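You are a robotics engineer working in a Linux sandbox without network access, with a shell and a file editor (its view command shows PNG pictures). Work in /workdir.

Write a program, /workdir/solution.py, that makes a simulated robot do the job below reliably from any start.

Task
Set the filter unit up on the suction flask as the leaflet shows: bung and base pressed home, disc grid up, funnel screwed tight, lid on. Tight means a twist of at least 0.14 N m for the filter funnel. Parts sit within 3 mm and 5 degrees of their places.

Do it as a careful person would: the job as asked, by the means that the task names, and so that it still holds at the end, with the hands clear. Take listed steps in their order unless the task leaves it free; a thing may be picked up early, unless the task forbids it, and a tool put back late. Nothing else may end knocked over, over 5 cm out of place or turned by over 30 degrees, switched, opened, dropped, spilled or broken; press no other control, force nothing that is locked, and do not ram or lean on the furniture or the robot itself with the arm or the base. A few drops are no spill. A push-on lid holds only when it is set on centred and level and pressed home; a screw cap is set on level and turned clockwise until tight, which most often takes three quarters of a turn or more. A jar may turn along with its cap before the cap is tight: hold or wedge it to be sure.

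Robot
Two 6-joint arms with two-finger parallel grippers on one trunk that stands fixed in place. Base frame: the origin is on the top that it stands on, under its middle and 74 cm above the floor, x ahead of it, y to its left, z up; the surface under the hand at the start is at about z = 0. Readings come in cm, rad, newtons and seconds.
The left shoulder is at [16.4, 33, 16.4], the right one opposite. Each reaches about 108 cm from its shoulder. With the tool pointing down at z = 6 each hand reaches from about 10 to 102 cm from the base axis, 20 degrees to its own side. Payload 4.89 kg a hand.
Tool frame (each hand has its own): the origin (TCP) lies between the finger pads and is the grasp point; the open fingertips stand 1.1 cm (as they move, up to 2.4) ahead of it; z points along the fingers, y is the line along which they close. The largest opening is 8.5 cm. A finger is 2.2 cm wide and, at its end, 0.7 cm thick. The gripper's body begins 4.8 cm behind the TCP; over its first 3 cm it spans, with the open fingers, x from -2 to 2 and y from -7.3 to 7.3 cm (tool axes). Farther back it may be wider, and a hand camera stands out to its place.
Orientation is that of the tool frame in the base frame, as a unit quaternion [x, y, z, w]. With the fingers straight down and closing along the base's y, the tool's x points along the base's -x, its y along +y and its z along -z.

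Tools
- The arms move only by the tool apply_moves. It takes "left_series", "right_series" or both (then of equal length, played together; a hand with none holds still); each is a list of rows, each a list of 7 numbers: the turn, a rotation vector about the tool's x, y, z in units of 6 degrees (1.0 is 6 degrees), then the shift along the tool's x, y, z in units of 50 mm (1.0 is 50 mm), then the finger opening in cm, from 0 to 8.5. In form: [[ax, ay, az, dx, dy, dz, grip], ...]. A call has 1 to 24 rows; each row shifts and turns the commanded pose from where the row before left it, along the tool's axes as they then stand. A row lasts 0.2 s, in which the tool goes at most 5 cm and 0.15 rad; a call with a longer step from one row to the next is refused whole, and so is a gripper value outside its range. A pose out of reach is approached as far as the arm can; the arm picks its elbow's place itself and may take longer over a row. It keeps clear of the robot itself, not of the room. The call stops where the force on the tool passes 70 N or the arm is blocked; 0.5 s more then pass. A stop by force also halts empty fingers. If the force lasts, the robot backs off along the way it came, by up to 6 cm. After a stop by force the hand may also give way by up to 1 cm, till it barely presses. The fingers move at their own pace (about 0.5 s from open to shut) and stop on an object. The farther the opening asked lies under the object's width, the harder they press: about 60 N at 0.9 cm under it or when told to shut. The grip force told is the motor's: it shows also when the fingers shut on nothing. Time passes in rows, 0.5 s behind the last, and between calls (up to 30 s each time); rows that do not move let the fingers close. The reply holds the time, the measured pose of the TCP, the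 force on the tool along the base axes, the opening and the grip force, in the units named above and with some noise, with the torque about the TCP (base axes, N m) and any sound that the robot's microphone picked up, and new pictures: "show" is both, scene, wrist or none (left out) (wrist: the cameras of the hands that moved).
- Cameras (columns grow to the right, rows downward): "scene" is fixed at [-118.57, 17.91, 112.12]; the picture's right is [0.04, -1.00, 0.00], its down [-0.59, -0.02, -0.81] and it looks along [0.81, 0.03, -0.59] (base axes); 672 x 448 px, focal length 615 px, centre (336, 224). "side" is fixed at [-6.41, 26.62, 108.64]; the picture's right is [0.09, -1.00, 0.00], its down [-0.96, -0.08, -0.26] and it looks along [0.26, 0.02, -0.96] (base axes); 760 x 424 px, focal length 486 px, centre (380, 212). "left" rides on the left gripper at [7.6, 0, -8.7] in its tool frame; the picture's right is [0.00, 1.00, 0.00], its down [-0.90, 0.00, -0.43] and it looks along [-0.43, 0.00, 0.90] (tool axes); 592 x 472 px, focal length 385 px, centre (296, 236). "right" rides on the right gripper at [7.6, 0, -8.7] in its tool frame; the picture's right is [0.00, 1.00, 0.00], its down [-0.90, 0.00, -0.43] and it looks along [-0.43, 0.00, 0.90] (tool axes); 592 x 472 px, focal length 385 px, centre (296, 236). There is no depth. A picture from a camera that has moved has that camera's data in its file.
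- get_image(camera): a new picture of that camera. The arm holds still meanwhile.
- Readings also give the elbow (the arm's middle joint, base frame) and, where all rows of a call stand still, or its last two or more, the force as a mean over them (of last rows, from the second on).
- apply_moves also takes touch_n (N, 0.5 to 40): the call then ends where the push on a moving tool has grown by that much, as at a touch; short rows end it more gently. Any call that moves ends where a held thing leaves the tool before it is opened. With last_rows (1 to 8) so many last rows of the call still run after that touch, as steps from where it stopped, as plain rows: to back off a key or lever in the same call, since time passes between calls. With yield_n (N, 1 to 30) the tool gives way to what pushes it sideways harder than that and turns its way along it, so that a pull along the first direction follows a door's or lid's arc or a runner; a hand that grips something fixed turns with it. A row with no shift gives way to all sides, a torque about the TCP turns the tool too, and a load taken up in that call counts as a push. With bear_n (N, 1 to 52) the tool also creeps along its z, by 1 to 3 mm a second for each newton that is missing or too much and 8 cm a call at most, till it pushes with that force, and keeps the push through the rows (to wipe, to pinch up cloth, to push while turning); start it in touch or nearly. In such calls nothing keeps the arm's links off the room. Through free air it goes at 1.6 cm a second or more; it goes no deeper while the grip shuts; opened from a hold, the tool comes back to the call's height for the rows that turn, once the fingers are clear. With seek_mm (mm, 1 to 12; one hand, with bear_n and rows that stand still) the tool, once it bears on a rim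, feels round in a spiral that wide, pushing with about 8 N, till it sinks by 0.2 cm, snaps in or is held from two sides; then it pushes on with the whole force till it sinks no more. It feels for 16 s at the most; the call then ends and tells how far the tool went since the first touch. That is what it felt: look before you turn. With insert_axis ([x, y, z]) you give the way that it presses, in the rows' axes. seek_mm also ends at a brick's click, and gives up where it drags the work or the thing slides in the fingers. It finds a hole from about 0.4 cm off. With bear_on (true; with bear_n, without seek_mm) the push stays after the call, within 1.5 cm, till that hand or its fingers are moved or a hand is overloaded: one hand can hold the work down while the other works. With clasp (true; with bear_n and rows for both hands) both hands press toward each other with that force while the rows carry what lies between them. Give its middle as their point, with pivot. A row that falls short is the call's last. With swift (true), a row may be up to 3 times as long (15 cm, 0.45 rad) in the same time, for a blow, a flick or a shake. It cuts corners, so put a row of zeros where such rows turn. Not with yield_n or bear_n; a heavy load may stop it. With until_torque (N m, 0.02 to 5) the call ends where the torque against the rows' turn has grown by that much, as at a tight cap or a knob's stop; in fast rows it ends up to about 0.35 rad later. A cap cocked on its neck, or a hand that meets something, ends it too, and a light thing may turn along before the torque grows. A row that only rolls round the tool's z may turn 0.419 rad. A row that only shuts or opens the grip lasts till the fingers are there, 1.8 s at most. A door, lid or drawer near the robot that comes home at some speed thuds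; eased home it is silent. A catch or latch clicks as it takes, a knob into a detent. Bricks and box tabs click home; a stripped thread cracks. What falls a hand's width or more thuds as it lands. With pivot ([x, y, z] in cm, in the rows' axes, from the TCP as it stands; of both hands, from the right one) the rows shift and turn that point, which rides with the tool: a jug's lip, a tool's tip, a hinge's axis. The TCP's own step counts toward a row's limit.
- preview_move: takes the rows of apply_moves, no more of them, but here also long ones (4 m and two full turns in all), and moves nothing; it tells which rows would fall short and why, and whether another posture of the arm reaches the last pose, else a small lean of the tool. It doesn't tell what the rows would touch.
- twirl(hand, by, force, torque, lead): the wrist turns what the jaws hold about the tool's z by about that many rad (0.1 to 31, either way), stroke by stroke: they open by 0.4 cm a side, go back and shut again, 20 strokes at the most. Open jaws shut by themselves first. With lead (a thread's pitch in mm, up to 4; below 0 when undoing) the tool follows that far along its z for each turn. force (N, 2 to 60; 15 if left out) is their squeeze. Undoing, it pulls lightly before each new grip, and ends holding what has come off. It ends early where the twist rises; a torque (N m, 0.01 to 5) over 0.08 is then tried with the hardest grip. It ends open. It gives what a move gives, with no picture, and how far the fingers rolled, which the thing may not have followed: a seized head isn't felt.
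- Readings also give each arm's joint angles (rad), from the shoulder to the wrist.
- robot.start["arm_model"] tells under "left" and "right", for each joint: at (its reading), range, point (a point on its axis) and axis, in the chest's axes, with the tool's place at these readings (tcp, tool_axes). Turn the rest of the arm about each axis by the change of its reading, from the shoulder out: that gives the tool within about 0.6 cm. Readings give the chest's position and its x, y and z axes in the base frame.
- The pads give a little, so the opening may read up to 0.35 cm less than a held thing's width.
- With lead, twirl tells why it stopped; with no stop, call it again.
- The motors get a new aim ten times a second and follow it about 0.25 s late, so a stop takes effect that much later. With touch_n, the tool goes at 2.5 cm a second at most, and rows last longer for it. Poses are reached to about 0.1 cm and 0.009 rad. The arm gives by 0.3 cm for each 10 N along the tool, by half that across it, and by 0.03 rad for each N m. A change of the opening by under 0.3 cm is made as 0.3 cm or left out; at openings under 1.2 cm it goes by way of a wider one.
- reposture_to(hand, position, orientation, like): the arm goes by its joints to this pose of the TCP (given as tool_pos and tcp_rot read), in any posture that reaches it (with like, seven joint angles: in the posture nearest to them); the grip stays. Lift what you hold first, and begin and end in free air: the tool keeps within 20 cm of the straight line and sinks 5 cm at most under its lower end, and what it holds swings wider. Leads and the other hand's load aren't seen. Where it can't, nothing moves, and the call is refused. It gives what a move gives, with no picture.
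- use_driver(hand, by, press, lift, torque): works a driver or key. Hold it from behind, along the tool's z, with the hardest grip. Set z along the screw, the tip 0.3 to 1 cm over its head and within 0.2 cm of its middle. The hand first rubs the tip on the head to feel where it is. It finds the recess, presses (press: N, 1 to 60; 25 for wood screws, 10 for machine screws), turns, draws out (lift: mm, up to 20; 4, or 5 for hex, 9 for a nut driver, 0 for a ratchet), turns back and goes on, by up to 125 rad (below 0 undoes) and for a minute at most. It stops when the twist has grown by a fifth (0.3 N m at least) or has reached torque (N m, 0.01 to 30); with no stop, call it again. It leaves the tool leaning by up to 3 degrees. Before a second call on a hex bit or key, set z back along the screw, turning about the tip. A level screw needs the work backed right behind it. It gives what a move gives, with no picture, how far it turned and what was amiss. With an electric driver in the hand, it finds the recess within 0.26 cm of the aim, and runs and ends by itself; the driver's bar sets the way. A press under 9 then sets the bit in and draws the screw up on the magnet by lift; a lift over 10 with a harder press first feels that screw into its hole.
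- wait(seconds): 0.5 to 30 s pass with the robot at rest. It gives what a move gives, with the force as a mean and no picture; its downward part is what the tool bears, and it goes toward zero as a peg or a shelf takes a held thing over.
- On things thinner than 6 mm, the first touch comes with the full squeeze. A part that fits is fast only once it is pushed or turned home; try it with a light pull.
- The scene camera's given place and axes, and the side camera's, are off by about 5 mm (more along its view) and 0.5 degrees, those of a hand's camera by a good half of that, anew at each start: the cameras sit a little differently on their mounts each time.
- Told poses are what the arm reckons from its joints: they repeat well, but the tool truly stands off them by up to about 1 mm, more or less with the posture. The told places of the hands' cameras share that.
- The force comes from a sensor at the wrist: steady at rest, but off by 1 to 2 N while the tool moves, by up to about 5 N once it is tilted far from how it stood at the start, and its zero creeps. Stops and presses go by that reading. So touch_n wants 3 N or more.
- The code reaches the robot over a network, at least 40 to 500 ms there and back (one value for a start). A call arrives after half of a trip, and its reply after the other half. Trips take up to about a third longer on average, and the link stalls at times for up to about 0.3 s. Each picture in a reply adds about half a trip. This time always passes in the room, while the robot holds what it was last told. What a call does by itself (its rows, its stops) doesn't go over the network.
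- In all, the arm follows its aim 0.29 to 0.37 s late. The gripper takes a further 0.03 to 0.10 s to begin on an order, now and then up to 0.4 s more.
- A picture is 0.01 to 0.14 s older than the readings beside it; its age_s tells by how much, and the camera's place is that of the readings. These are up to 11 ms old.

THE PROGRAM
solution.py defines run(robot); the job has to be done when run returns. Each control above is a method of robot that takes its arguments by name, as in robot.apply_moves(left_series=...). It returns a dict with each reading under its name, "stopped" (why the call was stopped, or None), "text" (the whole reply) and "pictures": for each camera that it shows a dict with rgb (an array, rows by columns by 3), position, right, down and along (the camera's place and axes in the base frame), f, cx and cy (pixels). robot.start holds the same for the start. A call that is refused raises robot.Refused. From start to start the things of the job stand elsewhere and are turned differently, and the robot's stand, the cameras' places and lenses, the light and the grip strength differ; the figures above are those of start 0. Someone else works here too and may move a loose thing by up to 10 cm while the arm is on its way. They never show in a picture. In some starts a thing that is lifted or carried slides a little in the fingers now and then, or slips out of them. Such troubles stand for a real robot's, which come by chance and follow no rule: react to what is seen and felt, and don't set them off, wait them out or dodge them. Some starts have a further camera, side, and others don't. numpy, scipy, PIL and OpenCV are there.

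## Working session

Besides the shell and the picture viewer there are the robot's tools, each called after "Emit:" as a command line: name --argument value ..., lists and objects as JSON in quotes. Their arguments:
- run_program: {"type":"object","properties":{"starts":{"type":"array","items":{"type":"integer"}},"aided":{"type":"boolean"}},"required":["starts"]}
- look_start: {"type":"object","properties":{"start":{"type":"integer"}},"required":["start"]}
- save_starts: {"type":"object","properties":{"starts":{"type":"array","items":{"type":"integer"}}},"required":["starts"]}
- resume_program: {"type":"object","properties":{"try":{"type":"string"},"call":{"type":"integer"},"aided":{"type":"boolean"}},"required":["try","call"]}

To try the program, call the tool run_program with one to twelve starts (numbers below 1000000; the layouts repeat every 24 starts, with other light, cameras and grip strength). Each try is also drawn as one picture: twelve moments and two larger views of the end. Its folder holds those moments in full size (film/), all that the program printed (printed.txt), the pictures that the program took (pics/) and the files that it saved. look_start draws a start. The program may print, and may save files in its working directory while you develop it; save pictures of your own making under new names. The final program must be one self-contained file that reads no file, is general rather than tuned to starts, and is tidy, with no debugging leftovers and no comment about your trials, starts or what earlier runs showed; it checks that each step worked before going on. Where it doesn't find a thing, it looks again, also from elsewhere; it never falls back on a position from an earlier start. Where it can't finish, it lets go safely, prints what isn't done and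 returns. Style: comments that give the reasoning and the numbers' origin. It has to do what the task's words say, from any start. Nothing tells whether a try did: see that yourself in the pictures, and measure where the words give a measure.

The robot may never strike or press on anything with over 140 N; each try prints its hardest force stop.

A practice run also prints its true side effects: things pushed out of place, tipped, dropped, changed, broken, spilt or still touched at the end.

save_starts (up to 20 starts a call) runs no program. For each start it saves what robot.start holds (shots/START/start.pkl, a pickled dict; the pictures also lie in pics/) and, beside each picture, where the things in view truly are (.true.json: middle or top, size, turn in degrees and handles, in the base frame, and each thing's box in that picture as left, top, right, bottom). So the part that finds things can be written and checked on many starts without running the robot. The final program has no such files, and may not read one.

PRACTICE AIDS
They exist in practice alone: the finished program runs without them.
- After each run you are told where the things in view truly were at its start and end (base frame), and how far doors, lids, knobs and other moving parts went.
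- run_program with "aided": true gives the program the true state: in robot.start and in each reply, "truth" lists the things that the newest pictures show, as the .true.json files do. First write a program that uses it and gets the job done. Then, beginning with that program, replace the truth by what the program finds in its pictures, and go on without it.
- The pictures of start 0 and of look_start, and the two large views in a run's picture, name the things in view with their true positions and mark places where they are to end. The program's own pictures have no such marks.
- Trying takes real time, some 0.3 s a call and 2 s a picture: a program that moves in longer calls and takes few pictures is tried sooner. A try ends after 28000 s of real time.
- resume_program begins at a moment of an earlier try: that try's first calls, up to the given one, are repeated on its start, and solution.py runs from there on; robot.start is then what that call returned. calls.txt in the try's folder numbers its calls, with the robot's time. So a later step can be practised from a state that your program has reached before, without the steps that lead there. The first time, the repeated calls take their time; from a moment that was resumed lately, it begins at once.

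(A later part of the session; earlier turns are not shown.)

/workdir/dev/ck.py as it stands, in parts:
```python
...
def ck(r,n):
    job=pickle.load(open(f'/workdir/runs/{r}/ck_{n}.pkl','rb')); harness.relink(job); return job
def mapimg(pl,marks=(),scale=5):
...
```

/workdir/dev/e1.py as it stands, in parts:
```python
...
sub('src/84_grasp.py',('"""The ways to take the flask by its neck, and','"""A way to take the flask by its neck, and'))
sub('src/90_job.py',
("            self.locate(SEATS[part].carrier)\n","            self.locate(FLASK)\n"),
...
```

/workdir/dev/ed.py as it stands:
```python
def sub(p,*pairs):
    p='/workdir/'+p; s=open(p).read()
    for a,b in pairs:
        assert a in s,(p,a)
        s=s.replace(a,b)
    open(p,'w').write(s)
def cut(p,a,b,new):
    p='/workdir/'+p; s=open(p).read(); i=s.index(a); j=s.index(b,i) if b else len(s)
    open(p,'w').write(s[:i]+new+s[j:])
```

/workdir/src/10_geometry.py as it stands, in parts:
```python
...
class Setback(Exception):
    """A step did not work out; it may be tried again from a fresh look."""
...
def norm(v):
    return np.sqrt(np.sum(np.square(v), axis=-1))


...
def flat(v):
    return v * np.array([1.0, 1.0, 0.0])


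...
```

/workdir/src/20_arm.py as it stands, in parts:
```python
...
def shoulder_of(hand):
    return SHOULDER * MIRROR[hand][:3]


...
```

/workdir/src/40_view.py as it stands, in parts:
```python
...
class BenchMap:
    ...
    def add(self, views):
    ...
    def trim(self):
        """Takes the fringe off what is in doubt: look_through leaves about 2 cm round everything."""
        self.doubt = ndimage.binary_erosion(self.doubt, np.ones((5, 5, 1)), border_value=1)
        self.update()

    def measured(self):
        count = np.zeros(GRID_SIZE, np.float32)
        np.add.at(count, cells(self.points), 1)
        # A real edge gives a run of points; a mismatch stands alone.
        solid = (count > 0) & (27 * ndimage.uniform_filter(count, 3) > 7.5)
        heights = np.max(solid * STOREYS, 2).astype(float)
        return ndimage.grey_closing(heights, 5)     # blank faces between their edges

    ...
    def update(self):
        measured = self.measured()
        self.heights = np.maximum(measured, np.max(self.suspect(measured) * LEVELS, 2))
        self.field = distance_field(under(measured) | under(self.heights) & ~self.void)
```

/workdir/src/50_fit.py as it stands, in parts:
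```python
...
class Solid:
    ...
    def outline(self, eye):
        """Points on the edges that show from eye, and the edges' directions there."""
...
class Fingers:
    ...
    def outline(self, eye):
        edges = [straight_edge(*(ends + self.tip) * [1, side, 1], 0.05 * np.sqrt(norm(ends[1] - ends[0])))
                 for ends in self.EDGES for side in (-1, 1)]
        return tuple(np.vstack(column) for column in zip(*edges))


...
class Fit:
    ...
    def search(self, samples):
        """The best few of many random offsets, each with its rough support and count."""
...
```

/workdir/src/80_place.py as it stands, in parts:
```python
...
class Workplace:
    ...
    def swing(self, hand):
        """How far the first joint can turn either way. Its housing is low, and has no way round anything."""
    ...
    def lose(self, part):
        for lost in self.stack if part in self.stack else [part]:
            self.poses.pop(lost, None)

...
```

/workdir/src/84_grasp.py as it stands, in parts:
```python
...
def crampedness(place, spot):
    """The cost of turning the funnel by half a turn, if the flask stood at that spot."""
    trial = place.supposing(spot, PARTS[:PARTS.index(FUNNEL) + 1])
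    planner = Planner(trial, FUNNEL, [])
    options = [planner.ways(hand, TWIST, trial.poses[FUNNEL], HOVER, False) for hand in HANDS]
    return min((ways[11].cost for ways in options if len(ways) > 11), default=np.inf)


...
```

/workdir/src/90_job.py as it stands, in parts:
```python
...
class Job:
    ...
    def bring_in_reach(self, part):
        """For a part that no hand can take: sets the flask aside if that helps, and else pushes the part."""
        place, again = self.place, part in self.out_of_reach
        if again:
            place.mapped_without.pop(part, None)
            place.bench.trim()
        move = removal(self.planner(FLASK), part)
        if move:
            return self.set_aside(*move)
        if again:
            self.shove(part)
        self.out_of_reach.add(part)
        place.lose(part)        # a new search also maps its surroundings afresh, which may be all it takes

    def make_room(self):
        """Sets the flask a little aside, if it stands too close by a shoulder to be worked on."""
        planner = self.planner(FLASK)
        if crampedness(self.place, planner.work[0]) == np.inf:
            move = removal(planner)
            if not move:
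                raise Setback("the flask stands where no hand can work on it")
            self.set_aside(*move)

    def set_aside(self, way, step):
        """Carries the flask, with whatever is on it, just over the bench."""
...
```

```bash
cd /workdir/dev; cut -c1-200 ../runs/070_start147/log.txt | head -20; cat ../src/70_survey.py; sed -n 95,240p ../src/40_view.py; cat > t_b.py <<'E'
from ck import *
import glob
job=ck('070_start147',int(sorted(glob.glob('/workdir/runs/070_start147/ck_*'))[-1].split('_')[-1][:-4])); pl=job.place; rig=job.rig
cv2.imwrite('/workdir/v/m147.png',mapimg(pl))
E
python3 t_b.py
```

```text
[0 0s] CHECKPOINT
[50 89s]   sightings [(0.55, 69, -37, 0), (0.2, 4, 12, 0), (0.05, 26, -47, 0)]
[50 90s] spot flask True 2 [ 69.74 -37.61   5.5 ] tilt 0.0 z 0.00 TRUE [69.9, -37.9, 5.5] y-39.0 t0 z0.0
[76 155s]   sightings [(0.54, 69, -37, 0), (0.06, 60, -45, 0), (0.04, 27, -47, 0)]
[76 155s] spot flask True 1 [ 69.74 -37.61   5.5 ] tilt 0.0 z 0.00 TRUE [69.9, -37.9, 5.5] y-39.0 t0 z0.0
[78 177s]   sightings [(0.86, 45, -35, 0), (0.28, -8, 21, 180), (0.03, 12, 1, 0)]
[78 178s] spot bung True 2 [ 45.73 -35.28   1.42] tilt 0.0 z 0.07 TRUE [45.7, -35.4, 1.4] y-127.0 t0 z0.0
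[78 287s]   sightings [(0.63, 54, -23, 89), (0.37, 32, -28, 69), (0.31, 33, -28, 105)]
[78 288s] spot base True 3 [ 54.9  -23.94   2.79] tilt 89.1 z 2.73 TRUE [54.9, -24.1, 2.8] y128.0 t90 z0.0
[78 317s]   sightings [(0.91, 39, -40, 0), (0.43, -12, -7, 90), (0.41, 14, -24, 89)]
[78 318s] spot disc True 4 [ 39.16 -40.84   0.47] tilt 0.0 z 0.02 TRUE [39.2, -41.0, 0.5] y97.0 t0 z0.0
[78 423s]   sightings [(0.49, 32, -29, 90), (0.23, 56, -25, 0), (0.22, 33, -23, 89)]
[78 424s] spot funnel True 2 [ 32.3  -29.19   2.9 ] tilt 90.1 z 2.90 TRUE [32.3, -29.3, 2.8] y-99.0 t91 z-0.1
[78 465s]   sightings [(0.81, 15, -24, 0), (0.41, 39, -41, 141), (0.22, 31, -103, 141)]
[78 467s] spot lid True 1 [ 15.07 -24.29   1.29] tilt 0.0 z -0.01 TRUE [15.1, -24.3, 1.3] y51.0 t0 z0.0
[78 481s] SETBACK Setback('the flask stands where no hand can work on it')
[78 481s] CHECKPOINT
[78 494s] SETBACK Setback('the flask stands where no hand can work on it')
[78 494s] CHECKPOINT
[78 506s] SETBACK Setback('the flask stands where no hand can work on it')
# ---------------------------------------------------------------------------
# Looking the bench over.
# ---------------------------------------------------------------------------

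LOOKOUT = 72.0      # height of the wrist while surveying: the fingers stay 20 cm above a leaflet
NOD = 0.13          # the upper arm moves the hand by 6 cm with this turn


def covered(view, points):
    """Which points a view shows well inside its picture, and near enough to make things out."""
    return view.shows(points, 25) & (norm(points - view.eye) < 85)


def pan_toward(hand, point):
    """About the first joint's angle that brings the hand over a point."""
    offset = point * MIRROR[hand][:3] - SHOULDER
    return np.arctan2(offset[1], offset[0]) - 0.3


def lookout(pan, lift, roll=0.0, height=LOOKOUT):
    """The posture with the upper arm as given, the wrist raised, and the hand hanging down."""
    pitch = np.arccos(min((height - SHOULDER[2] - UPPER_ARM * np.cos(lift)) / FOREARM, 0.9))
    pitch = max(pitch, np.arcsin(np.clip((2 - UPPER_ARM * np.sin(lift)) / FOREARM, 0, 1)))
    elbow = max(pitch - lift, 0.5)
    return np.array([pan, lift, elbow, lift + elbow, np.pi / 2, roll])


def leeway(space, now, room):
    """Postures with the hand high up, all over the range in which the upper arm is free to move."""
    pans = now[0] + 0.1 * np.arange(min(int((-2.5 - now[0]) / 0.1), 0), max((2.5 - now[0]) / 0.1, 1))
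    lifts = now[1] + NOD * np.arange(min(int((-0.8 - now[1]) / NOD), 0), max((0.6 - now[1]) / NOD, 1))
    postures = np.array([[lookout(pan, lift, now[5], LOOKOUT + 17) for lift in lifts] for pan in pans])
    free = space.no_tighter(postures, now, room)
    regions = ndimage.label(free[:, :, :FIRST_OF_FOREARM].all(2))[0]
    return postures[(regions == regions[pans == now[0], lifts == now[1]]) & free.all(2)]


def stations(space, now, toward):
    """Triples of tool poses, 6 cm apart, that need no turn of the first joint between."""
    hand, facing = space.hand, pan_toward(space.hand, toward)
    options = np.vstack([now[:2], leeway(space, now, 0.0)[:, :2]])
    options = options[np.abs(options[:, 0] - facing) <= max(1.0, abs(now[0] - facing))]
    up, out = np.array([[0, 0, -0.17, 0, 0, 0], [0, NOD, -NOD, 0, 0, 0]])
    arms, apart = [], np.full(len(options), 9.0)
    # Each is the one that is farthest from those before, so that the range's very corners are used.
    while len(arms) < 28 and apart.max() > 0:
        upper = options[np.argmax(apart)]
        apart = np.minimum(apart, norm(options - upper))
        # As long as there is doubt all round the upper arm, the elbow has to do it alone.
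        step = next((step for step in (out, -out) if norm(options - upper - step[:2]).min() < 0.01), -up)
        arms += [lookout(*upper, height=LOOKOUT + more) + [0 * up, step, up] for more in (0, 14)]
    attitudes = [frame(np.zeros(3), np.sin(lean) * heading(bearing) - np.cos(lean) * Z,
                       heading(bearing + np.pi / 2)) @ inv(CAMERA)
                 for bearing in circle(8) for lean in (0.05, 0.45, 0.8)]
    triples = []
    for arm in arms:
        vectors = links(hand, arm)
        knees = np.array(on_links(WRIST_SIDE, UPPER_ARM, fore=FOREARM)) @ vectors
        for attitude in attitudes:
            z, poses = attitude[:3, 2], np.tile(attitude, (3, 1, 1))
            poses[:, :3, 3] = knees + WRIST_LINK * MIRROR[hand][1] * unit(np.cross(z, vectors[0, 1])) + TOOL_LINK * z
            triples.append(poses)
    return np.array(triples)


class Survey:
    """Takes the hand cameras to wherever they show the most of what is still to be seen."""

    def __init__(self, rig, bench, space_of):
        self.rig, self.bench, self.space_of = rig, bench, space_of
        self.views, self.times_seen = [], np.zeros(GRID_SIZE[:2])

    def needs(self, wanted):
        """Sample points on ground not seen as often as wanted, and in doubtful space; and weights."""
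        ground = np.clip(wanted - self.times_seen, 0, 2)[::4, ::4] * 16
        # A small patch of doubt beside a shoulder keeps the whole arm from turning.
        matters = wanted ** 2 + 12 * sum(within(24, shoulder_of(hand)) for hand in HANDS)
        air = self.bench.suspect(self.bench.measured()) * 0.7 ** self.bench.tries
        air = (air * matters[..., None])[::2, ::2, ::4] * [2, 1, 0.5]
        return (np.vstack([PLACES[::4, ::4][ground > 0], VOXELS[::2, ::2, ::4][air > 0.6]]),
                np.r_[ground[ground > 0], air[air > 0.6]])

    def in_the_picture(self, space, joints):
        """The balls of the robot and of its load, with one arm in that posture."""
        load = apply(tool_poses(space.hand, joints)[0], space.load[:, :3])
        return np.vstack([self.rig.balls(**{space.hand: joints}), np.c_[load, space.load[:, 3] + 0.5]])

    def offers(self, space, points, weights, toward):
        """The stations that would show enough, each with its worth."""
        hand, now = space.hand, self.rig.joints(space.hand)
        triples = stations(space, now, toward)
        joints, room = space.rate(triples)
        fit = room > min(0.0, space.clearance(now) - 0.05)
        trial = copy.copy(self.rig.latest[hand])
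        for poses, q in zip(triples[fit], joints[fit]):
            trial.pose, trial.balls = poses[0] @ CAMERA, self.in_the_picture(space, q[0])
            gain = weights @ covered(trial, points)
            if gain > 150 and not any(norm(view.eye - trial.eye) < 10 and angle(
                    view.pose[:3, 2], trial.pose[:3, 2]) < 0.3 for view in self.views):
                yield gain / (1 + norm((q[0] - now) * LEVER) / 600), space, q

    def visit_best(self, wanted, toward):
        """One more station; False if none helps."""
        rig, needs = self.rig, self.needs(wanted)
        offers = [offer for hand in HANDS for offer in self.offers(self.space_of(hand), *needs, toward)]
        for _, space, triple in sorted(offers, key=lambda offer: -offer[0]):
            route = Route(space, rig.joints(space.hand), triple[0], 2.5)
            if space.no_tighter(triple, route.start, 0.0).all() and route.free(route.start, route.goal):
                views = []
                for joints in triple:
                    rig.go(space.hand, joints)
                    views.append(rig.look(space.hand))
                    views[-1].balls = self.in_the_picture(space, rig.joints(space.hand))
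                self.bench.add(views)
                self.bench.update()
                self.views.append(views[0])
                self.times_seen += covered(views[0], PLACES)
                return True
        return False

    def cover(self, wanted, most, toward):
        """Visits stations until each cell was seen as often as wanted says."""
        for _ in range(most):
            if not self.visit_best(wanted, toward):
                break
        for camera in self.rig.fixed_cameras:
            self.bench.look_through(self.rig.look(camera))
        self.bench.update()
        for hand in HANDS:
            self.rig.calibrate(hand)
        for view in self.views:
            view.pose = view.told @ self.rig.mount[view.name]
    return cv2.remap(image, pixels.astype(np.float32), None, cv2.INTER_LINEAR,
                     borderMode=cv2.BORDER_REPLICATE)


def detail(view):
    """The picture's fine pattern, its local energy, and the energy of mere grain."""
    grey = np.log(view.grey() + 12)
    pattern = cv2.GaussianBlur(grey, (0, 0), 0.9) - cv2.GaussianBlur(grey, (0, 0), 2.5)
    energy = cv2.blur(pattern * pattern, (7, 7))
    return pattern, energy, np.percentile(energy, 30)


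def stereo(views):
    """Points on edges and print, from pictures taken a few cm apart.

    The others are laid over the first by way of level planes, from the floor
    up; a pixel takes the height at which they agree, if that height is unique.
    Also gives, for every second pixel, the greatest height that it may have.
    """
    first = views[0]
    own, energy, grain = detail(first)
    top = first.eye[2]
    heights = top - 1 / np.linspace(1 / (top + 85), 1 / (top - 33), 110)
    others = [(view, detail(view)[0] * ~view.robot_mask()) for view in views[1:]]
    cost = np.zeros((len(heights),) + own[::2, ::2].shape, np.float32)
    for k, height in enumerate(heights):
        for view, image in others:
            warp = view.homography(height) @ inv(first.homography(height))
            laid = cv2.warpPerspective(image, warp, first.shape[::-1],
                                       flags=cv2.INTER_LINEAR | cv2.WARP_INVERSE_MAP)
            mismatch = cv2.blur((own - laid) ** 2, (7, 7))
            mismatch /= energy + cv2.blur(laid * laid, (7, 7)) + grain
            cost[k] += mismatch[::2, ::2] / len(others)
    index = np.arange(len(heights), dtype=np.int8)[:, None, None]
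    best, least = cost.argmin(0).astype(np.int8), cost.min(0)
    ceiling = np.where(least < 0.35, heights[np.max(index * (cost < least + 0.1), 0)], 99.0)
    rival = cost.min(0, where=np.abs(index - best) > 4, initial=9)
    rows, columns = np.nonzero((least < 0.15) & (rival > 2 * least + 0.12) & (best > 0)
                               & (best < len(heights) - 1)
                               & ((energy > 8 * grain) & ~first.robot_mask())[::2, ::2])
    k = best[rows, columns]
    before, at, after = (cost[k + d, rows, columns] for d in (-1, 0, 1))
    fine = k + 0.5 * (before - after) / (before - 2 * at + after + 1e-6)
    points = first.at_height(2.0 * np.c_[columns, rows], np.interp(fine, index.ravel(), heights))
    # Farther off than a metre, the error in depth passes a cell of the map.
    points = points[(points[:, 2] > 1.2) & (norm(points - first.eye) < 100)]
    on_robot = norm(points[:, None] - first.balls[:, :3]) < first.balls[:, 3] + 1.8
    return points[~on_robot.any(1)], ceiling


PLACES = np.dstack([*np.indices(GRID_SIZE[:2]), np.zeros(GRID_SIZE[:2])]) + GRID_LOW
# From just under a shoulder's housing to just over a standing leaflet.
LEVELS = np.arange(9.0, 28.0, 2.0)
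VOXELS = (PLACES[:, :, None] + LEVELS[:, None] * Z).astype(np.float32)


def within(radius, point):
    """The map's cells round a point."""
    return norm(PLACES[..., :2] - point[:2]) < radius


class BenchMap:
    """What stands on the bench, as heights.

    Stereo alone misses too much. So the space that the arms sweep counts as
    occupied until a picture has looked through it, onto something plain or
    onto something that is measured to lie farther on.
    """

    def __init__(self):
        self.points, self.rays, self.origins = np.zeros((0, 3)), np.zeros((0, 3)), np.zeros(0)
        self.stations = 0       # how many have been added; origins tells from which each point is
        self.doubt = np.ones(VOXELS.shape[:3], bool)
        self.void = np.zeros(GRID_SIZE, bool)
        self.tries = np.zeros(VOXELS.shape[:3], int)
        self.flask_found = False
        self.heights = self.field = None

    def clear(self, balls):
        """Nothing else is where the robot starts. The rim is what plans keep between it and the map."""
        for ball in balls[balls[:, 2] - balls[:, 3] < LEVELS[-1] + 2]:
            near = within(ball[3] + 1.9, ball)
            half = np.sqrt((ball[3] + 1.9) ** 2 - norm(PLACES[near] - flat(ball[:3])) ** 2)[:, None]
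            self.doubt[near] &= (LEVELS > ball[2] + half) | (LEVELS < ball[2] - half) & (ball[2] > 20)
            self.void[near] |= np.abs(STOREYS - ball[2]) < half

    def look_through(self, view, ceiling=99.0):
        _, energy, grain = detail(view)
        robot = view.robot_mask()[::2, ::2]
        ceiling = np.where((energy[::2, ::2] > 6 * grain) & ~robot, ceiling, 0.0)
        ceiling = ndimage.grey_dilation(ceiling, 5)     # allows for the error in the camera's pose
        pixels = view.project(VOXELS[self.doubt])
        inside = view.inside(pixels, 6)
        columns, rows = (pixels[inside] / 2).astype(int).T
        where = tuple(np.argwhere(self.doubt)[inside].T)
        self.tries[where] += ~robot[rows, columns] & (view.name in HANDS)
        self.doubt[where] = robot[rows, columns] | (LEVELS[where[2]] < ceiling[rows, columns])

    def add(self, views):
        points, ceiling = stereo(views)
        self.points = np.vstack([self.points, points])
        self.rays = np.vstack([self.rays, unit(points - views[0].eye)])
        self.origins = np.r_[self.origins, np.full(len(points), self.stations)]
        self.stations += 1
        self.look_through(views[0], ceiling)
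        for view in views[1:]:
            self.look_through(view)

    def forget(self, cylinders, since):
        """Takes out a thing that is kept track of by itself, and has been there since some station."""
        # Stereo fattens an edge by up to 2 cm, and errs by more along the line of sight.
        kept = np.all([distance_to_cylinders(self.points + along * self.rays, cylinders) > 2.2
                       for along in (-2, 0, 2, 4)], 0) | (self.origins < since)
        self.points, self.rays, self.origins = self.points[kept], self.rays[kept], self.origins[kept]
        self.doubt[self.doubt] = distance_to_cylinders(VOXELS[self.doubt], cylinders) > 4

    def trim(self):
        """Takes the fringe off what is in doubt: look_through leaves about 2 cm round everything."""
        self.doubt = ndimage.binary_erosion(self.doubt, np.ones((5, 5, 1)), border_value=1)
        self.update()

    def measured(self):
        count = np.zeros(GRID_SIZE, np.float32)
        np.add.at(count, cells(self.points), 1)
        # A real edge gives a run of points; a mismatch stands alone.
        solid = (count > 0) & (27 * ndimage.uniform_filter(count, 3) > 7.5)
        heights = np.max(solid * STOREYS, 2).astype(float)
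        return ndimage.grey_closing(heights, 5)     # blank faces between their edges

    def suspect(self, measured):
        """The doubtful voxels that could rest on others: nothing floats, and little overhangs."""
        suspect = self.doubt.copy()
        if self.flask_found:
            # The flask is the one slim thing that is tall enough to matter and hard to measure.
            feet = ndimage.grey_opening(suspect[..., 0], 3) | (measured >= LEVELS[0])
            islands = ndimage.label(ndimage.grey_dilation(feet, 3))[0]
            spans = [0] + [max(islands[box].shape) for box in ndimage.find_objects(islands)]
            suspect[..., 0] &= np.array(spans)[islands] > 31
        for k in range(1, len(LEVELS)):
            suspect[..., k] &= ndimage.binary_dilation(suspect[..., k - 1], iterations=2)
        return suspect & (LEVELS > measured[..., None])

    def update(self):
        measured = self.measured()
        self.heights = np.maximum(measured, np.max(self.suspect(measured) * LEVELS, 2))
        self.field = distance_field(under(measured) | under(self.heights) & ~self.void)
```

View /workdir/v/m147.png

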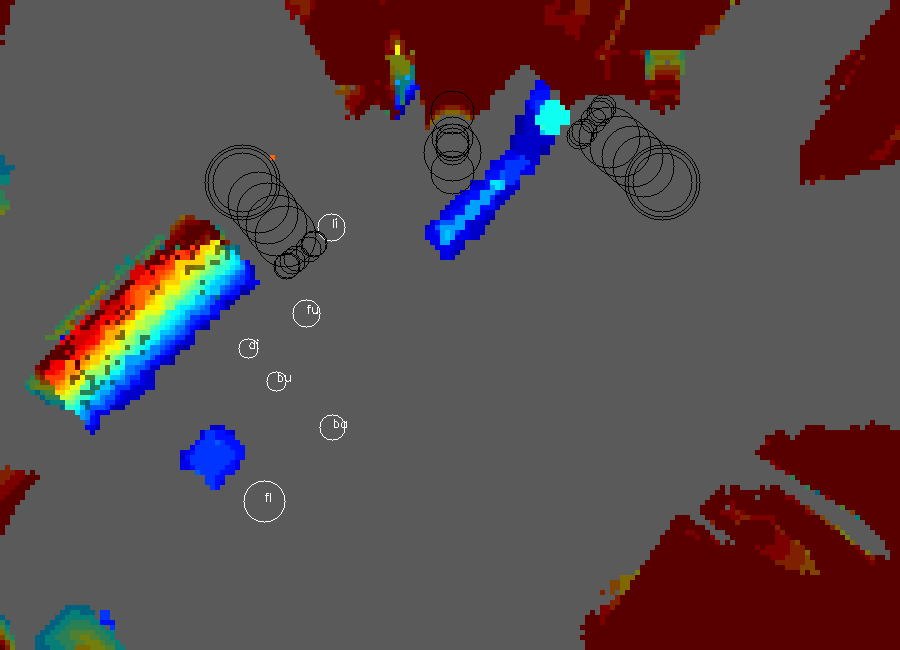

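```bash
cd /workdir/dev; cat > t_b.py <<'E'
from ck import *
import glob,re
for d in sorted(glob.glob('/workdir/runs/0[67][0125]_start*')):
    ns=sorted(int(re.search(r'ck_(\d+)',f)[1]) for f in glob.glob(d+'/ck_*'))
    if len(ns)<2: continue
    job=ck(d.split('/')[-1],ns[-1]); b=job.place.bench; M=b.measured()
    L,n=ndimage.label(ndimage.grey_dilation(M>0,3)); o=[]
    for k in range(1,n+1):
        m=(L==k)&(M>0); p=PLACES[m].mean(0)
        if m.sum()<=12 and M[m].max()>=4 and min(norm(flat(p-shoulder_of(h))) for h in HANDS)<65: o.append(f'({p[0]:.0f},{p[1]:.0f})h{M[m].max():.0f}n{m.sum()}')
    print(d[-3:],*o)
E
python3 t_b.py | awk 'NF>1'
```

```text
122 (-4,60)h33n2
132 (-45,65)h6n1
136 (-26,0)h4n6
137 (-4,64)h30n4
139 (-21,27)h14n8 (-20,-24)h6n6
146 (-26,63)h26n2 (-4,59)h33n2
147 (1,-36)h22n1
150 (-31,12)h4n4
```

```bash
cd /workdir/dev; cat > /tmp/e.py <<'E'
import sys; sys.path.insert(0,'/workdir/dev')
from ed import *
sub('src/40_view.py',('''        return ndimage.grey_closing(heights, 5)''','''        # Nor is anything both tall and a mere speck: that is a mismatch at the robot's own outline.
        islands = ndimage.label(ndimage.grey_dilation(heights, 5))[0]
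        heights[(heights > 15) & (np.bincount(islands.ravel(), (heights > 0).ravel())[islands] < 6)] = 0
        return ndimage.grey_closing(heights, 5)'''))
sub('src/90_job.py',('''            if not move:
                raise Setback("the flask stands where''','''            if not move:
                if FLASK in self.out_of_reach:
                    self.place.bench.trim()
                self.look_afresh(FLASK)
                raise Setback("the flask stands where'''),
('''        self.out_of_reach.add(part)
        place.lose(part)        # a new search also maps its surroundings afresh, which may be all it takes
''','''        self.look_afresh(part)

    def look_afresh(self, part):
        """A new search for a part also maps its surroundings anew, which may be all it takes to reach it."""
        self.out_of_reach.add(part)
        self.place.lose(part)
'''))
E
python3 /tmp/e.py; cat > t_b.py <<'E'
from ck import *
job=ck('070_start147',78); pl=job.place; pl.bench.update(); print([pl.swing(h) for h in HANDS],crampedness(pl,flat(pl.last_seen[FLASK])))
E
python3 t_b.py
```

```text
[[np.float64(-3.8950000000000005), np.float64(0.755)], [np.float64(-1.097), np.float64(3.003)]] 0.4949886543218283
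```

Emit:
run_program --starts '[147,157,158,159,160,161,162,163,164,165]' --aided true

```text
start 147: the program ran to its end; ended at 657 s after 298 calls; force stops 0; side effects: none; picture: runs/071_start147/film.png
truly, at the start (base frame, cm): suction flask middle [69.9, -37.9, 5.5], turned -39.0 degrees; filter disc middle [39.2, -41.0, 0.5], turned 97.0 degrees; funnel lid middle [15.1, -24.3, 1.3], turned 51.0 degrees; silicone bung middle [45.7, -35.4, 1.4], turned -127.0 degrees; filter base middle [54.9, -24.1, 2.8], turned 128.0 degrees; filter funnel middle [32.3, -29.3, 2.8], turned -99.0 degrees; filter leaflet middle [32.8, -63.1, 13.3], turned 133.0 degrees; stem holder middle [61.2, -47.0, 1.8], turned 135.0 degrees; green oxygen sensor middle [16.5, -1.0, 4.3], turned 135.0 degrees; blue acidity sensor middle [14.0, 1.6, 4.3], turned 135.0 degrees; yellow turbidity sensor middle [11.5, 4.1, 4.3], turned 135.0 degrees
truly, at the end (base frame, cm): suction flask middle [70.0, -37.9, 5.5], turned -63.0 degrees; filter disc middle [69.9, -37.7, 15.9], turned -17.0 degrees; funnel lid middle [69.8, -37.6, 23.3], turned -80.0 degrees; silicone bung middle [69.9, -37.7, 11.1], turned -166.0 degrees; filter base middle [69.9, -37.7, 11.7], turned -164.0 degrees; filter funnel middle [69.9, -37.7, 18.7], turned -39.0 degrees
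The filter unit is set up.
stack 6 calls 298 real 1152 cpu 184 MB 327

start 157: the program ran to its end; ended at 710 s after 353 calls; force stops 1, the hardest at 70 N; side effects: none; picture: runs/071_start157/film.png
truly, at the start (base frame, cm): suction flask middle [37.0, -44.4, 5.5], turned 44.0 degrees; filter disc middle [23.5, -28.3, 0.5], turned 132.0 degrees; funnel lid middle [34.0, -26.7, 1.3], turned 43.0 degrees; silicone bung middle [52.8, -43.4, 1.4], turned 22.0 degrees; filter base middle [21.3, -40.1, 2.8], turned -20.0 degrees; filter funnel middle [14.7, -52.8, 2.8], turned -138.0 degrees; filter leaflet middle [57.9, -19.3, 13.3], turned -42.0 degrees
truly, at the end (base frame, cm): suction flask middle [37.6, -44.7, 5.5], turned 13.0 degrees; filter disc middle [37.4, -44.8, 15.9], turned 103.0 degrees; funnel lid middle [37.4, -44.8, 23.3], turned -2.0 degrees; silicone bung middle [37.3, -44.8, 11.1], turned -28.0 degrees; filter base middle [37.3, -44.8, 11.7], turned -9.0 degrees; filter funnel middle [37.3, -44.8, 18.7], turned 107.0 degrees
The filter unit is set up.
stack 6 calls 353 real 1179 cpu 208 MB 332

start 158: the program ran to its end; ended at 547 s after 290 calls; force stops 0; side effects: none; picture: runs/071_start158/film.png
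truly, at the start (base frame, cm): suction flask middle [20.1, 14.7, 5.5], turned -98.0 degrees; filter disc middle [19.5, 4.8, 0.5], turned 83.0 degrees; funnel lid middle [39.5, 10.2, 1.3], turned 24.0 degrees; silicone bung middle [9.9, 16.9, 1.4], turned -62.0 degrees; filter base middle [38.9, 26.6, 2.8], turned 93.0 degrees; filter funnel middle [13.7, 27.2, 2.8], turned -148.0 degrees; filter leaflet middle [58.0, 23.1, 13.3], turned -81.0 degrees
truly, at the end (base frame, cm): suction flask middle [20.3, 14.4, 5.5], turned -137.0 degrees; filter disc middle [20.5, 14.5, 15.9], turned 46.0 degrees; funnel lid middle [20.5, 14.4, 23.3], turned 27.0 degrees; silicone bung middle [20.5, 14.5, 11.1], turned -109.0 degrees; filter base middle [20.5, 14.5, 11.7], turned -165.0 degrees; filter funnel middle [20.5, 14.5, 18.7], turned -70.0 degrees
The filter unit is set up.
stack 6 calls 290 real 992 cpu 149 MB 320

start 159: the program ran to its end; ended at 672 s after 336 calls; force stops 0; side effects: none; picture: runs/071_start159/film.png
truly, at the start (base frame, cm): suction flask middle [25.6, 22.4, 5.5], turned -163.0 degrees; filter disc middle [27.3, 42.9, 0.5], turned -61.0 degrees; funnel lid middle [26.9, -2.9, 1.3], turned -87.0 degrees; silicone bung middle [26.7, 31.7, 1.4], turned 2.0 degrees; filter base middle [13.9, 18.8, 2.8], turned 60.0 degrees; filter funnel middle [37.9, 35.5, 2.8], turned -57.0 degrees; scrap tray middle [21.0, 98.0, 1.4], turned -90.0 degrees; green oxygen sensor middle [24.0, -12.6, 4.3], turned -90.0 degrees; stem holder middle [25.0, 51.5, 1.8], turned -90.0 degrees; blue acidity sensor middle [24.0, -16.2, 4.3], turned -90.0 degrees; yellow turbidity sensor middle [24.0, -19.8, 4.3], turned -90.0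 degrees; filter leaflet middle [58.8, 28.2, 13.3], turned -87.0 degrees
truly, at the end (base frame, cm): suction flask middle [26.0, 22.8, 5.5], turned 156.0 degrees; filter disc middle [26.2, 22.7, 15.9], turned -1.0 degrees; funnel lid middle [26.2, 22.7, 23.3], turned -87.0 degrees; silicone bung middle [26.2, 22.7, 11.1], turned -44.0 degrees; filter base middle [26.2, 22.7, 11.7], turned 60.0 degrees; filter funnel middle [26.2, 22.7, 18.7], turned 95.0 degrees
The filter unit is set up.
stack 6 calls 336 real 1143 cpu 198 MB 311

start 160: the program ran to its end; ended at 590 s after 294 calls; force stops 0; side effects: none; picture: runs/071_start160/film.png
truly, at the start (base frame, cm): suction flask middle [54.8, 21.4, 5.5], turned -94.0 degrees; filter disc middle [38.4, 36.9, 0.5], turned 116.0 degrees; funnel lid middle [72.1, 25.6, 1.3], turned 118.0 degrees; silicone bung middle [47.1, 40.0, 1.4], turned 21.0 degrees; filter base middle [40.3, 46.4, 2.8], turned -74.0 degrees; filter funnel middle [63.9, 35.9, 2.8], turned -41.0 degrees; filter leaflet middle [37.5, 71.9, 13.3], turned 54.0 degrees; stem holder middle [37.8, 23.7, 1.8], turned 45.0 degrees
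truly, at the end (base frame, cm): suction flask middle [54.8, 21.1, 5.5], turned -113.0 degrees; filter disc middle [55.0, 21.4, 15.9], turned 59.0 degrees; funnel lid middle [55.0, 21.2, 23.3], turned 100.0 degrees; silicone bung middle [54.9, 21.3, 11.1], turned -34.0 degrees; filter base middle [54.9, 21.3, 11.7], turned -173.0 degrees; filter funnel middle [54.9, 21.3, 18.7], turned 95.0 degrees
The filter unit is set up.
stack 6 calls 294 real 1001 cpu 159 MB 337

start 161: the program ran to its end; ended at 789 s after 374 calls; force stops 0; side effects: none; picture: runs/071_start161/film.png
truly, at the start (base frame, cm): suction flask middle [19.5, -26.9, 5.5], turned 23.0 degrees; filter disc middle [35.4, -41.2, 0.5], turned 131.0 degrees; funnel lid middle [41.3, -18.6, 1.3], turned -93.0 degrees; silicone bung middle [27.3, -50.0, 1.4], turned 68.0 degrees; filter base middle [28.7, -13.9, 2.8], turned 5.0 degrees; filter funnel middle [50.0, -40.2, 2.8], turned -124.0 degrees; filter leaflet middle [47.0, 1.6, 13.3], turned -40.0 degrees; stem holder middle [13.1, -13.1, 1.8], turned -45.0 degrees
truly, at the end (base frame, cm): suction flask middle [19.6, -26.5, 5.5], turned 11.0 degrees; filter disc middle [19.4, -26.5, 15.9], turned -54.0 degrees; funnel lid middle [19.4, -26.4, 23.3], turned -108.0 degrees; silicone bung middle [19.4, -26.5, 11.1], turned 84.0 degrees; filter base middle [19.4, -26.5, 11.7], turned 85.0 degrees; filter funnel middle [19.4, -26.5, 18.7], turned -116.0 degrees
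The filter unit is set up.
stack 6 calls 374 real 1191 cpu 186 MB 314

start 162: the program ran to its end; ended at 566 s after 301 calls; force stops 0; side effects: none; picture: runs/071_start162/film.png
truly, at the start (base frame, cm): suction flask middle [32.0, -31.2, 5.5], turned -74.0 degrees; filter disc middle [36.7, -16.3, 0.5], turned 21.0 degrees; funnel lid middle [14.7, -21.8, 1.3], turned -13.0 degrees; silicone bung middle [26.2, -49.8, 1.4], turned -50.0 degrees; filter base middle [24.0, -8.1, 2.8], turned -175.0 degrees; filter funnel middle [49.6, -34.3, 2.8], turned -102.0 degrees; filter leaflet middle [52.3, -5.1, 13.3], turned -50.0 degrees; green oxygen sensor middle [54.2, -55.6, 4.3], turned -45.0 degrees; blue acidity sensor middle [56.7, -58.1, 4.3], turned -45.0 degrees; yellow turbidity sensor middle [59.3, -60.7, 4.3], turned -45.0 degrees; red conductivity sensor middle [61.8, -63.2, 4.3], turned -45.0 degrees; wiper shaft middle [64.4, -65.7, 5.5], turned -45.0 degrees; sensor holder middle [60.8, -62.2, 2.5], turned -45.0 degrees; wiper brush middle [67.7, -69.0, 4.0], turned -45.0 degrees
truly, at the end (base frame, cm): suction flask middle [32.7, -31.5, 5.5], turned -95.0 degrees; filter disc middle [32.7, -31.2, 15.9], turned -40.0 degrees; funnel lid middle [32.6, -31.2, 23.3], turned 16.0 degrees; silicone bung middle [32.7, -31.2, 11.1], turned 136.0 degrees; filter base middle [32.7, -31.2, 11.7], turned 29.0 degrees; filter funnel middle [32.7, -31.2, 18.7], turned 89.0 degrees
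Trouble with the lid: the fingers did not get hold of it.
The filter unit is set up.
stack 6 calls 301 real 977 cpu 142 MB 317

start 163: the program ran to its end; ended at 561 s after 288 calls; force stops 0; side effects: none; picture: runs/071_start163/film.png
truly, at the start (base frame, cm): suction flask middle [51.6, -51.1, 5.5], turned -179.0 degrees; filter disc middle [71.7, -34.5, 0.5], turned -79.0 degrees; funnel lid middle [25.5, -22.8, 1.3], turned 61.0 degrees; silicone bung middle [45.3, -12.6, 1.4], turned 11.0 degrees; filter base middle [62.4, -29.9, 2.8], turned 179.0 degrees; filter funnel middle [40.8, -34.8, 2.8], turned 165.0 degrees; filter leaflet middle [32.9, -61.4, 13.3], turned 133.0 degrees; green oxygen sensor middle [23.6, -8.1, 4.3], turned 135.0 degrees; blue acidity sensor middle [21.1, -5.5, 4.3], turned 135.0 degrees; yellow turbidity sensor middle [18.5, -3.0, 4.3], turned 135.0 degrees; red conductivity sensor middle [16.0, -0.4, 4.3], turned 135.0 degrees; sensor holder middle [17.0, -1.4, 2.5], turned 135.0 degrees; stem holder middle [68.2, -54.1, 1.8], turned 135.0 degrees; wiper shaft middle [13.4, 2.1, 5.5], turned 135.0 degrees
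truly, at the end (base frame, cm): suction flask middle [51.7, -51.5, 5.5], turned 168.0 degrees; filter disc middle [51.9, -51.5, 15.9], turned -101.0 degrees; funnel lid middle [52.0, -51.5, 23.3], turned 166.0 degrees; silicone bung middle [51.9, -51.5, 11.1], turned -156.0 degrees; filter base middle [51.9, -51.5, 11.7], turned 7.0 degrees; filter funnel middle [51.9, -51.5, 18.7], turned -97.0 degrees
The filter unit is set up.
stack 6 calls 288 real 967 cpu 138 MB 332

start 164: the program ran to its end; ended at 874 s after 373 calls; force stops 0; side effects: none; picture: runs/071_start164/film.png
truly, at the start (base frame, cm): suction flask middle [62.6, 25.6, 5.5], turned 54.0 degrees; filter disc middle [60.0, 37.8, 0.5], turned -69.0 degrees; funnel lid middle [75.8, 52.9, 1.3], turned -11.0 degrees; silicone bung middle [76.4, 39.5, 1.4], turned 77.0 degrees; filter base middle [42.7, 36.9, 2.8], turned -86.0 degrees; filter funnel middle [49.4, 44.2, 2.8], turned 139.0 degrees; filter leaflet middle [32.3, 62.7, 13.3], turned 42.0 degrees; stem holder middle [37.8, 23.7, 1.8], turned 45.0 degrees
truly, at the end (base frame, cm): suction flask middle [62.9, 25.7, 5.5], turned 49.0 degrees; filter disc middle [62.8, 25.6, 15.9], turned -96.0 degrees; funnel lid middle [62.8, 25.6, 23.3], turned -26.0 degrees; silicone bung middle [62.7, 25.5, 11.1], turned 54.0 degrees; filter base middle [62.7, 25.5, 11.7], turned -169.0 degrees; filter funnel middle [62.7, 25.5, 18.7], turned -145.0 degrees
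Trouble with the base: stopped in row 24 (right hand): the arm was blocked; the commanded pose is now the measured one.
Trouble with the base: stopped in row 24 (right hand): the arm was blocked; the commanded pose is now the measured one.
Trouble with the base: stopped in row 23 (right hand): the arm was blocked; the commanded pose is now the measured one.
Trouble with the base: stopped in row 24 (right hand): the arm was blocked; the commanded pose is now the measured one.
Trouble with the base: stopped in row 23 (right hand): the arm was blocked (upper arm on something outside); the commanded pose is now the measured one.
Trouble with the base: stopped in row 4 (right hand): the arm was blocked (upper arm on something outside); the commanded pose is now the measured one.
Trouble with the base: stopped in row 6 (right hand): the arm was blocked; the commanded pose is now the measured one.
Trouble with the base: stopped in row 6 (right hand): the arm was blocked (upper arm on something outside); the commanded pose is now the measured one.
Trouble with the base: stopped in row 6 (right hand): the arm was blocked; the commanded pose is now the measured one.
The filter unit is set up.
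stack 6 calls 373 real 1334 cpu 258 MB 329

start 165: the program ran to its end; ended at 708 s after 322 calls; force stops 0; side effects: none; picture: runs/071_start165/film.png
truly, at the start (base frame, cm): suction flask middle [35.0, -23.3, 5.5], turned 4.0 degrees; filter disc middle [24.4, -31.3, 0.5], turned 134.0 degrees; funnel lid middle [37.9, -37.4, 1.3], turned -33.0 degrees; silicone bung middle [28.6, -14.8, 1.4], turned 51.0 degrees; filter base middle [17.1, -35.4, 2.8], turned 140.0 degrees; filter funnel middle [40.9, -53.6, 2.8], turned 100.0 degrees; filter leaflet middle [48.3, -0.8, 13.3], turned -41.0 degrees; stem holder middle [9.5, -9.5, 1.8], turned -45.0 degrees
truly, at the end (base frame, cm): suction flask middle [35.5, -23.4, 5.5], turned -24.0 degrees; funnel lid middle [35.3, -23.2, 23.3], turned -18.0 degrees; silicone bung middle [35.3, -23.3, 11.1], turned 3.0 degrees; filter base middle [35.3, -23.3, 11.7], turned -99.0 degrees; filter funnel middle [35.3, -23.3, 18.7], turned -54.0 degrees
The filter unit is set up.
stack 6 calls 322 real 1119 cpu 159 MB 309
```

```bash
cd /workdir; grep -n "disc" runs/071_start165/log.txt | tail -2 | cut -c1-200; grep -n -B8 -A8 "blocked" runs/071_start164/log.txt | cut -c1-250 | head -40; grep "blocked" runs/071_start164/log.txt | grep -v SETB | cut -c1-220
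```

```text
123:[226 877s]     PUT disc [-0.06 -0.12 15.6 ]
125:[232 889s] inspect True disc 2 s0.94 n134 [ 35.   -23.33  15.86] tilt 0.3 z 15.41 TRUE [34.9, -23.4, 15.9] y59.0 t0 z15.4
40-[133 572s] inspect True bung 1 s0.97 n93 [62.41 25.54 11.13] tilt 0.2 z 9.78 TRUE [62.4, 25.5, 11.2] y62.0 t0 z9.8
41-[135 576s]   l {'touch_n': 4.0} n23 g1.2 [62.38, 25.45, 14.93] F [-0.4, -0.6, 1.3] M [0.07, -0.04, 0.0] op 1.2 0.0 ['st 14: TOUCH']
42-[136 579s]   l {'bear_n': 25.0, 'insert_axis': [-0.0007354910402001817, -0.0027301107633517616, 0.9999960027660864]} n6 g1.2 [62.4, 25.43, 14.9] F [-6.2, 0.3, 25.2] M [0.04, 0.23, -0.01] op 1.23 1.5 
43-[137 584s]   l {'bear_n': 50.0, 'insert_axis': [-0.0007354910402001817, -0.0027301107633517616, 0.9999960027660864]} n10 g1.2 [62.49, 25.42, 14.79] F [-10.3, -1.2, 50.1] M [0.05, 0.41, 0.0] op 1.15 3.3 ['heard: snap']
44-[138 587s]   l {'bear_n': 3.0, 'insert_axis': [-0.0007354910402001817, -0.0027301107633517616, 0.9999960027660864]} n6 g1.2 [62.46, 25.44, 14.8] F [-1.7, -0.5, 3.9] M [-0.01, -0.13, -0.01] op 1.09 0.1 
45-[138 587s] let_go left
46-[140 590s] CHECKPOINT
47-[140 591s] pick_up base
48:[142 613s]   r {} n24 g8.5 [64.09, 2.15, 37.55] F [0.4, 0.8, 0.6] M [-0.14, 0.07, -0.02] op 8.51 0.1 ['the right upper arm leant on something, up to 115 N', 'hardest press of base, trunk or arm so far: 50 N', 'stops so far: 1', 'st 24: the arm was
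49-[143 616s]   r {} n23 g8.5 [43.36, -42.3, 64.87] F [0.0, -0.4, 0.0] M [0.05, 0.01, 0.01] op 8.51 0.1 ['the right upper arm leant on something, up to 25 N', 'hardest press of base, trunk or arm so far: 50 N', 'stops so far: 1']
50:[143 616s] SETBACK Blocked('stopped in row 24 (right hand): the arm was blocked; the commanded pose is now the measured one')
51-[143 616s] CHECKPOINT
52-[143 617s] pick_up base
53-[144 631s]   r {} n3 g8.5 [43.4, -42.44, 68.83] F [-0.4, -0.3, 0.1] M [0.04, -0.03, 0.01] op 8.51 0.0 ['hardest press of base, trunk or arm so far: 50 N', 'stops so far: 1']
54:[145 634s]   r {} n24 g8.5 [65.94, 3.49, 39.37] F [0.3, 1.0, 0.6] M [-0.16, 0.1, 0.0] op 8.51 0.1 ['the right upper arm leant on something, up to 144 N', 'hardest press of base, trunk or arm so far: 50 N', 'stops so far: 2', 'st 24: the arm was bl
55-[146 638s]   r {} n24 g8.5 [43.26, -42.54, 68.7] F [0.7, -0.1, 0.1] M [0.01, 0.12, 0.0] op 8.51 0.0 ['hardest press of base, trunk or arm so far: 50 N', 'stops so far: 2']
56:[146 638s] SETBACK Blocked('stopped in row 24 (right hand): the arm was blocked; the commanded pose is now the measured one')
57-[146 638s] CHECKPOINT
58-[146 640s] pick_up base
59:[147 654s]   r {} n23 g8.5 [63.93, 3.16, 53.45] F [1.3, 0.1, 0.6] M [-0.04, 0.19, 0.02] op 8.51 0.1 ['the right upper arm leant on something, up to 53 N', 'hardest press of base, trunk or arm so far: 50 N', 'stops so far: 3', 'st 23: the arm was b
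60-[148 659s]   r {} n23 g8.5 [43.25, -42.5, 68.62] F [0.5, -0.2, 0.2] M [0.03, 0.09, 0.0] op 8.51 0.0 ['the right upper arm leant on something, up to 29 N', 'hardest press of base, trunk or arm so far: 50 N', 'stops so far: 3']
61:[148 659s] SETBACK Blocked('stopped in row 23 (right hand): the arm was blocked; the commanded pose is now the measured one')
62-[148 659s] CHECKPOINT
63-[148 660s] pick_up base
64:[149 681s]   r {} n24 g8.5 [59.6, 1.1, 53.74] F [0.6, 0.3, 0.7] M [-0.07, 0.13, -0.01] op 8.51 0.1 ['the right upper arm leant on something, up to 108 N', 'hardest press of base, trunk or arm so far: 50 N', 'stops so far: 4', 'st 24: the arm was b
65-[150 684s]   r {} n24 g8.5 [43.12, -42.26, 68.61] F [0.4, 0.1, 0.2] M [-0.02, 0.08, 0.01] op 8.51 0.1 ['the right upper arm leant on something, up to 7 N', 'hardest press of base, trunk or arm so far: 50 N', 'stops so far: 4']
66:[150 684s] SETBACK Blocked('stopped in row 24 (right hand): the arm was blocked; the commanded pose is now the measured one')
67-[150 684s] CHECKPOINT
68-[150 685s] pick_up base
69:[151 701s]   r {} n23 g8.5 [58.09, 1.41, 70.26] F [-0.3, 1.5, 1.1] M [-0.18, 0.15, -0.15] op 8.51 0.0 ['the right upper arm leant on something, up to 66 N', 'hardest press of base, trunk or arm so far: 50 N', 'stops so far: 5', 'st 23: the arm was
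70-[152 705s]   r {} n22 g8.5 [43.01, -42.24, 68.44] F [0.4, -0.6, 0.4] M [0.07, 0.05, 0.02] op 8.51 0.1 ['the right upper arm leant on something, up to 54 N', 'hardest press of base, trunk or arm so far: 50 N', 'stops so far: 5']
71:[152 705s] SETBACK Blocked('stopped in row 23 (right hand): the arm was blocked (upper arm on something outside); the commanded pose is now the measured one')
72-[152 705s] CHECKPOINT
73-[152 706s] pick_up base
74-[153 725s]   r {} n19 g8.5 [50.57, -3.79, 77.52] F [0.5, 1.5, 0.4] M [-0.14, 0.15, -0.13] op 8.51 0.0 ['hardest press of base, trunk or arm so far: 50 N', 'stops so far: 5']
75:[154 726s]   r {} n7 g8.5 [51.44, 0.78, 72.78] F [0.1, 1.7, 0.6] M [-0.2, 0.15, -0.15] op 8.51 0.0 ['the right upper arm leant on something, up to 175 N', 'hardest press of base, trunk or arm so far: 82 N', 'stops so far: 6', 'st 4: the arm was bl
76-[155 727s]   r {} n3 g8.5 [50.61, -3.71, 77.37] F [0.7, 2.2, 0.5] M [-0.22, 0.18, -0.22] op 8.51 0.1 ['hardest press of base, trunk or arm so far: 82 N', 'stops so far: 6']
77:[155 727s] SETBACK Blocked('stopped in row 4 (right hand): the arm was blocked (upper arm on something outside); the commanded pose is now the measured one')
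78-[155 728s] CHECKPOINT
79-[155 730s] pick_up base
[142 613s]   r {} n24 g8.5 [64.09, 2.15, 37.55] F [0.4, 0.8, 0.6] M [-0.14, 0.07, -0.02] op 8.51 0.1 ['the right upper arm leant on something, up to 115 N', 'hardest press of base, trunk or arm so far: 50 N', 'stops so f
[145 634s]   r {} n24 g8.5 [65.94, 3.49, 39.37] F [0.3, 1.0, 0.6] M [-0.16, 0.1, 0.0] op 8.51 0.1 ['the right upper arm leant on something, up to 144 N', 'hardest press of base, trunk or arm so far: 50 N', 'stops so far:
[147 654s]   r {} n23 g8.5 [63.93, 3.16, 53.45] F [1.3, 0.1, 0.6] M [-0.04, 0.19, 0.02] op 8.51 0.1 ['the right upper arm leant on something, up to 53 N', 'hardest press of base, trunk or arm so far: 50 N', 'stops so far
[149 681s]   r {} n24 g8.5 [59.6, 1.1, 53.74] F [0.6, 0.3, 0.7] M [-0.07, 0.13, -0.01] op 8.51 0.1 ['the right upper arm leant on something, up to 108 N', 'hardest press of base, trunk or arm so far: 50 N', 'stops so far
[151 701s]   r {} n23 g8.5 [58.09, 1.41, 70.26] F [-0.3, 1.5, 1.1] M [-0.18, 0.15, -0.15] op 8.51 0.0 ['the right upper arm leant on something, up to 66 N', 'hardest press of base, trunk or arm so far: 50 N', 'stops so f
[154 726s]   r {} n7 g8.5 [51.44, 0.78, 72.78] F [0.1, 1.7, 0.6] M [-0.2, 0.15, -0.15] op 8.51 0.0 ['the right upper arm leant on something, up to 175 N', 'hardest press of base, trunk or arm so far: 82 N', 'stops so far
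[158 765s]   r {} n18 g8.5 [64.84, 7.2, 49.12] F [0.2, 1.3, 0.4] M [-0.15, 0.09, -0.11] op 8.51 0.1 ['the right upper arm leant on something, up to 199 N', 'hardest press of base, trunk or arm so far: 125 N', 'stops so f
[161 786s]   r {} n19 g8.5 [66.2, 8.18, 56.23] F [-0.2, 1.5, 0.6] M [-0.2, 0.07, -0.13] op 8.51 0.0 ['the right upper arm leant on something, up to 90 N', 'hardest press of base, trunk or arm so far: 125 N', 'stops so fa
[185 896s]   r {} n8 g8.5 [20.98, -17.57, 65.55] F [0.9, 0.1, 0.6] M [-0.01, 0.07, 0.04] op 8.51 0.0 ['the right upper arm leant on something, up to 83 N', 'hardest press of base, trunk or arm so far: 125 N', 'stops so f
```

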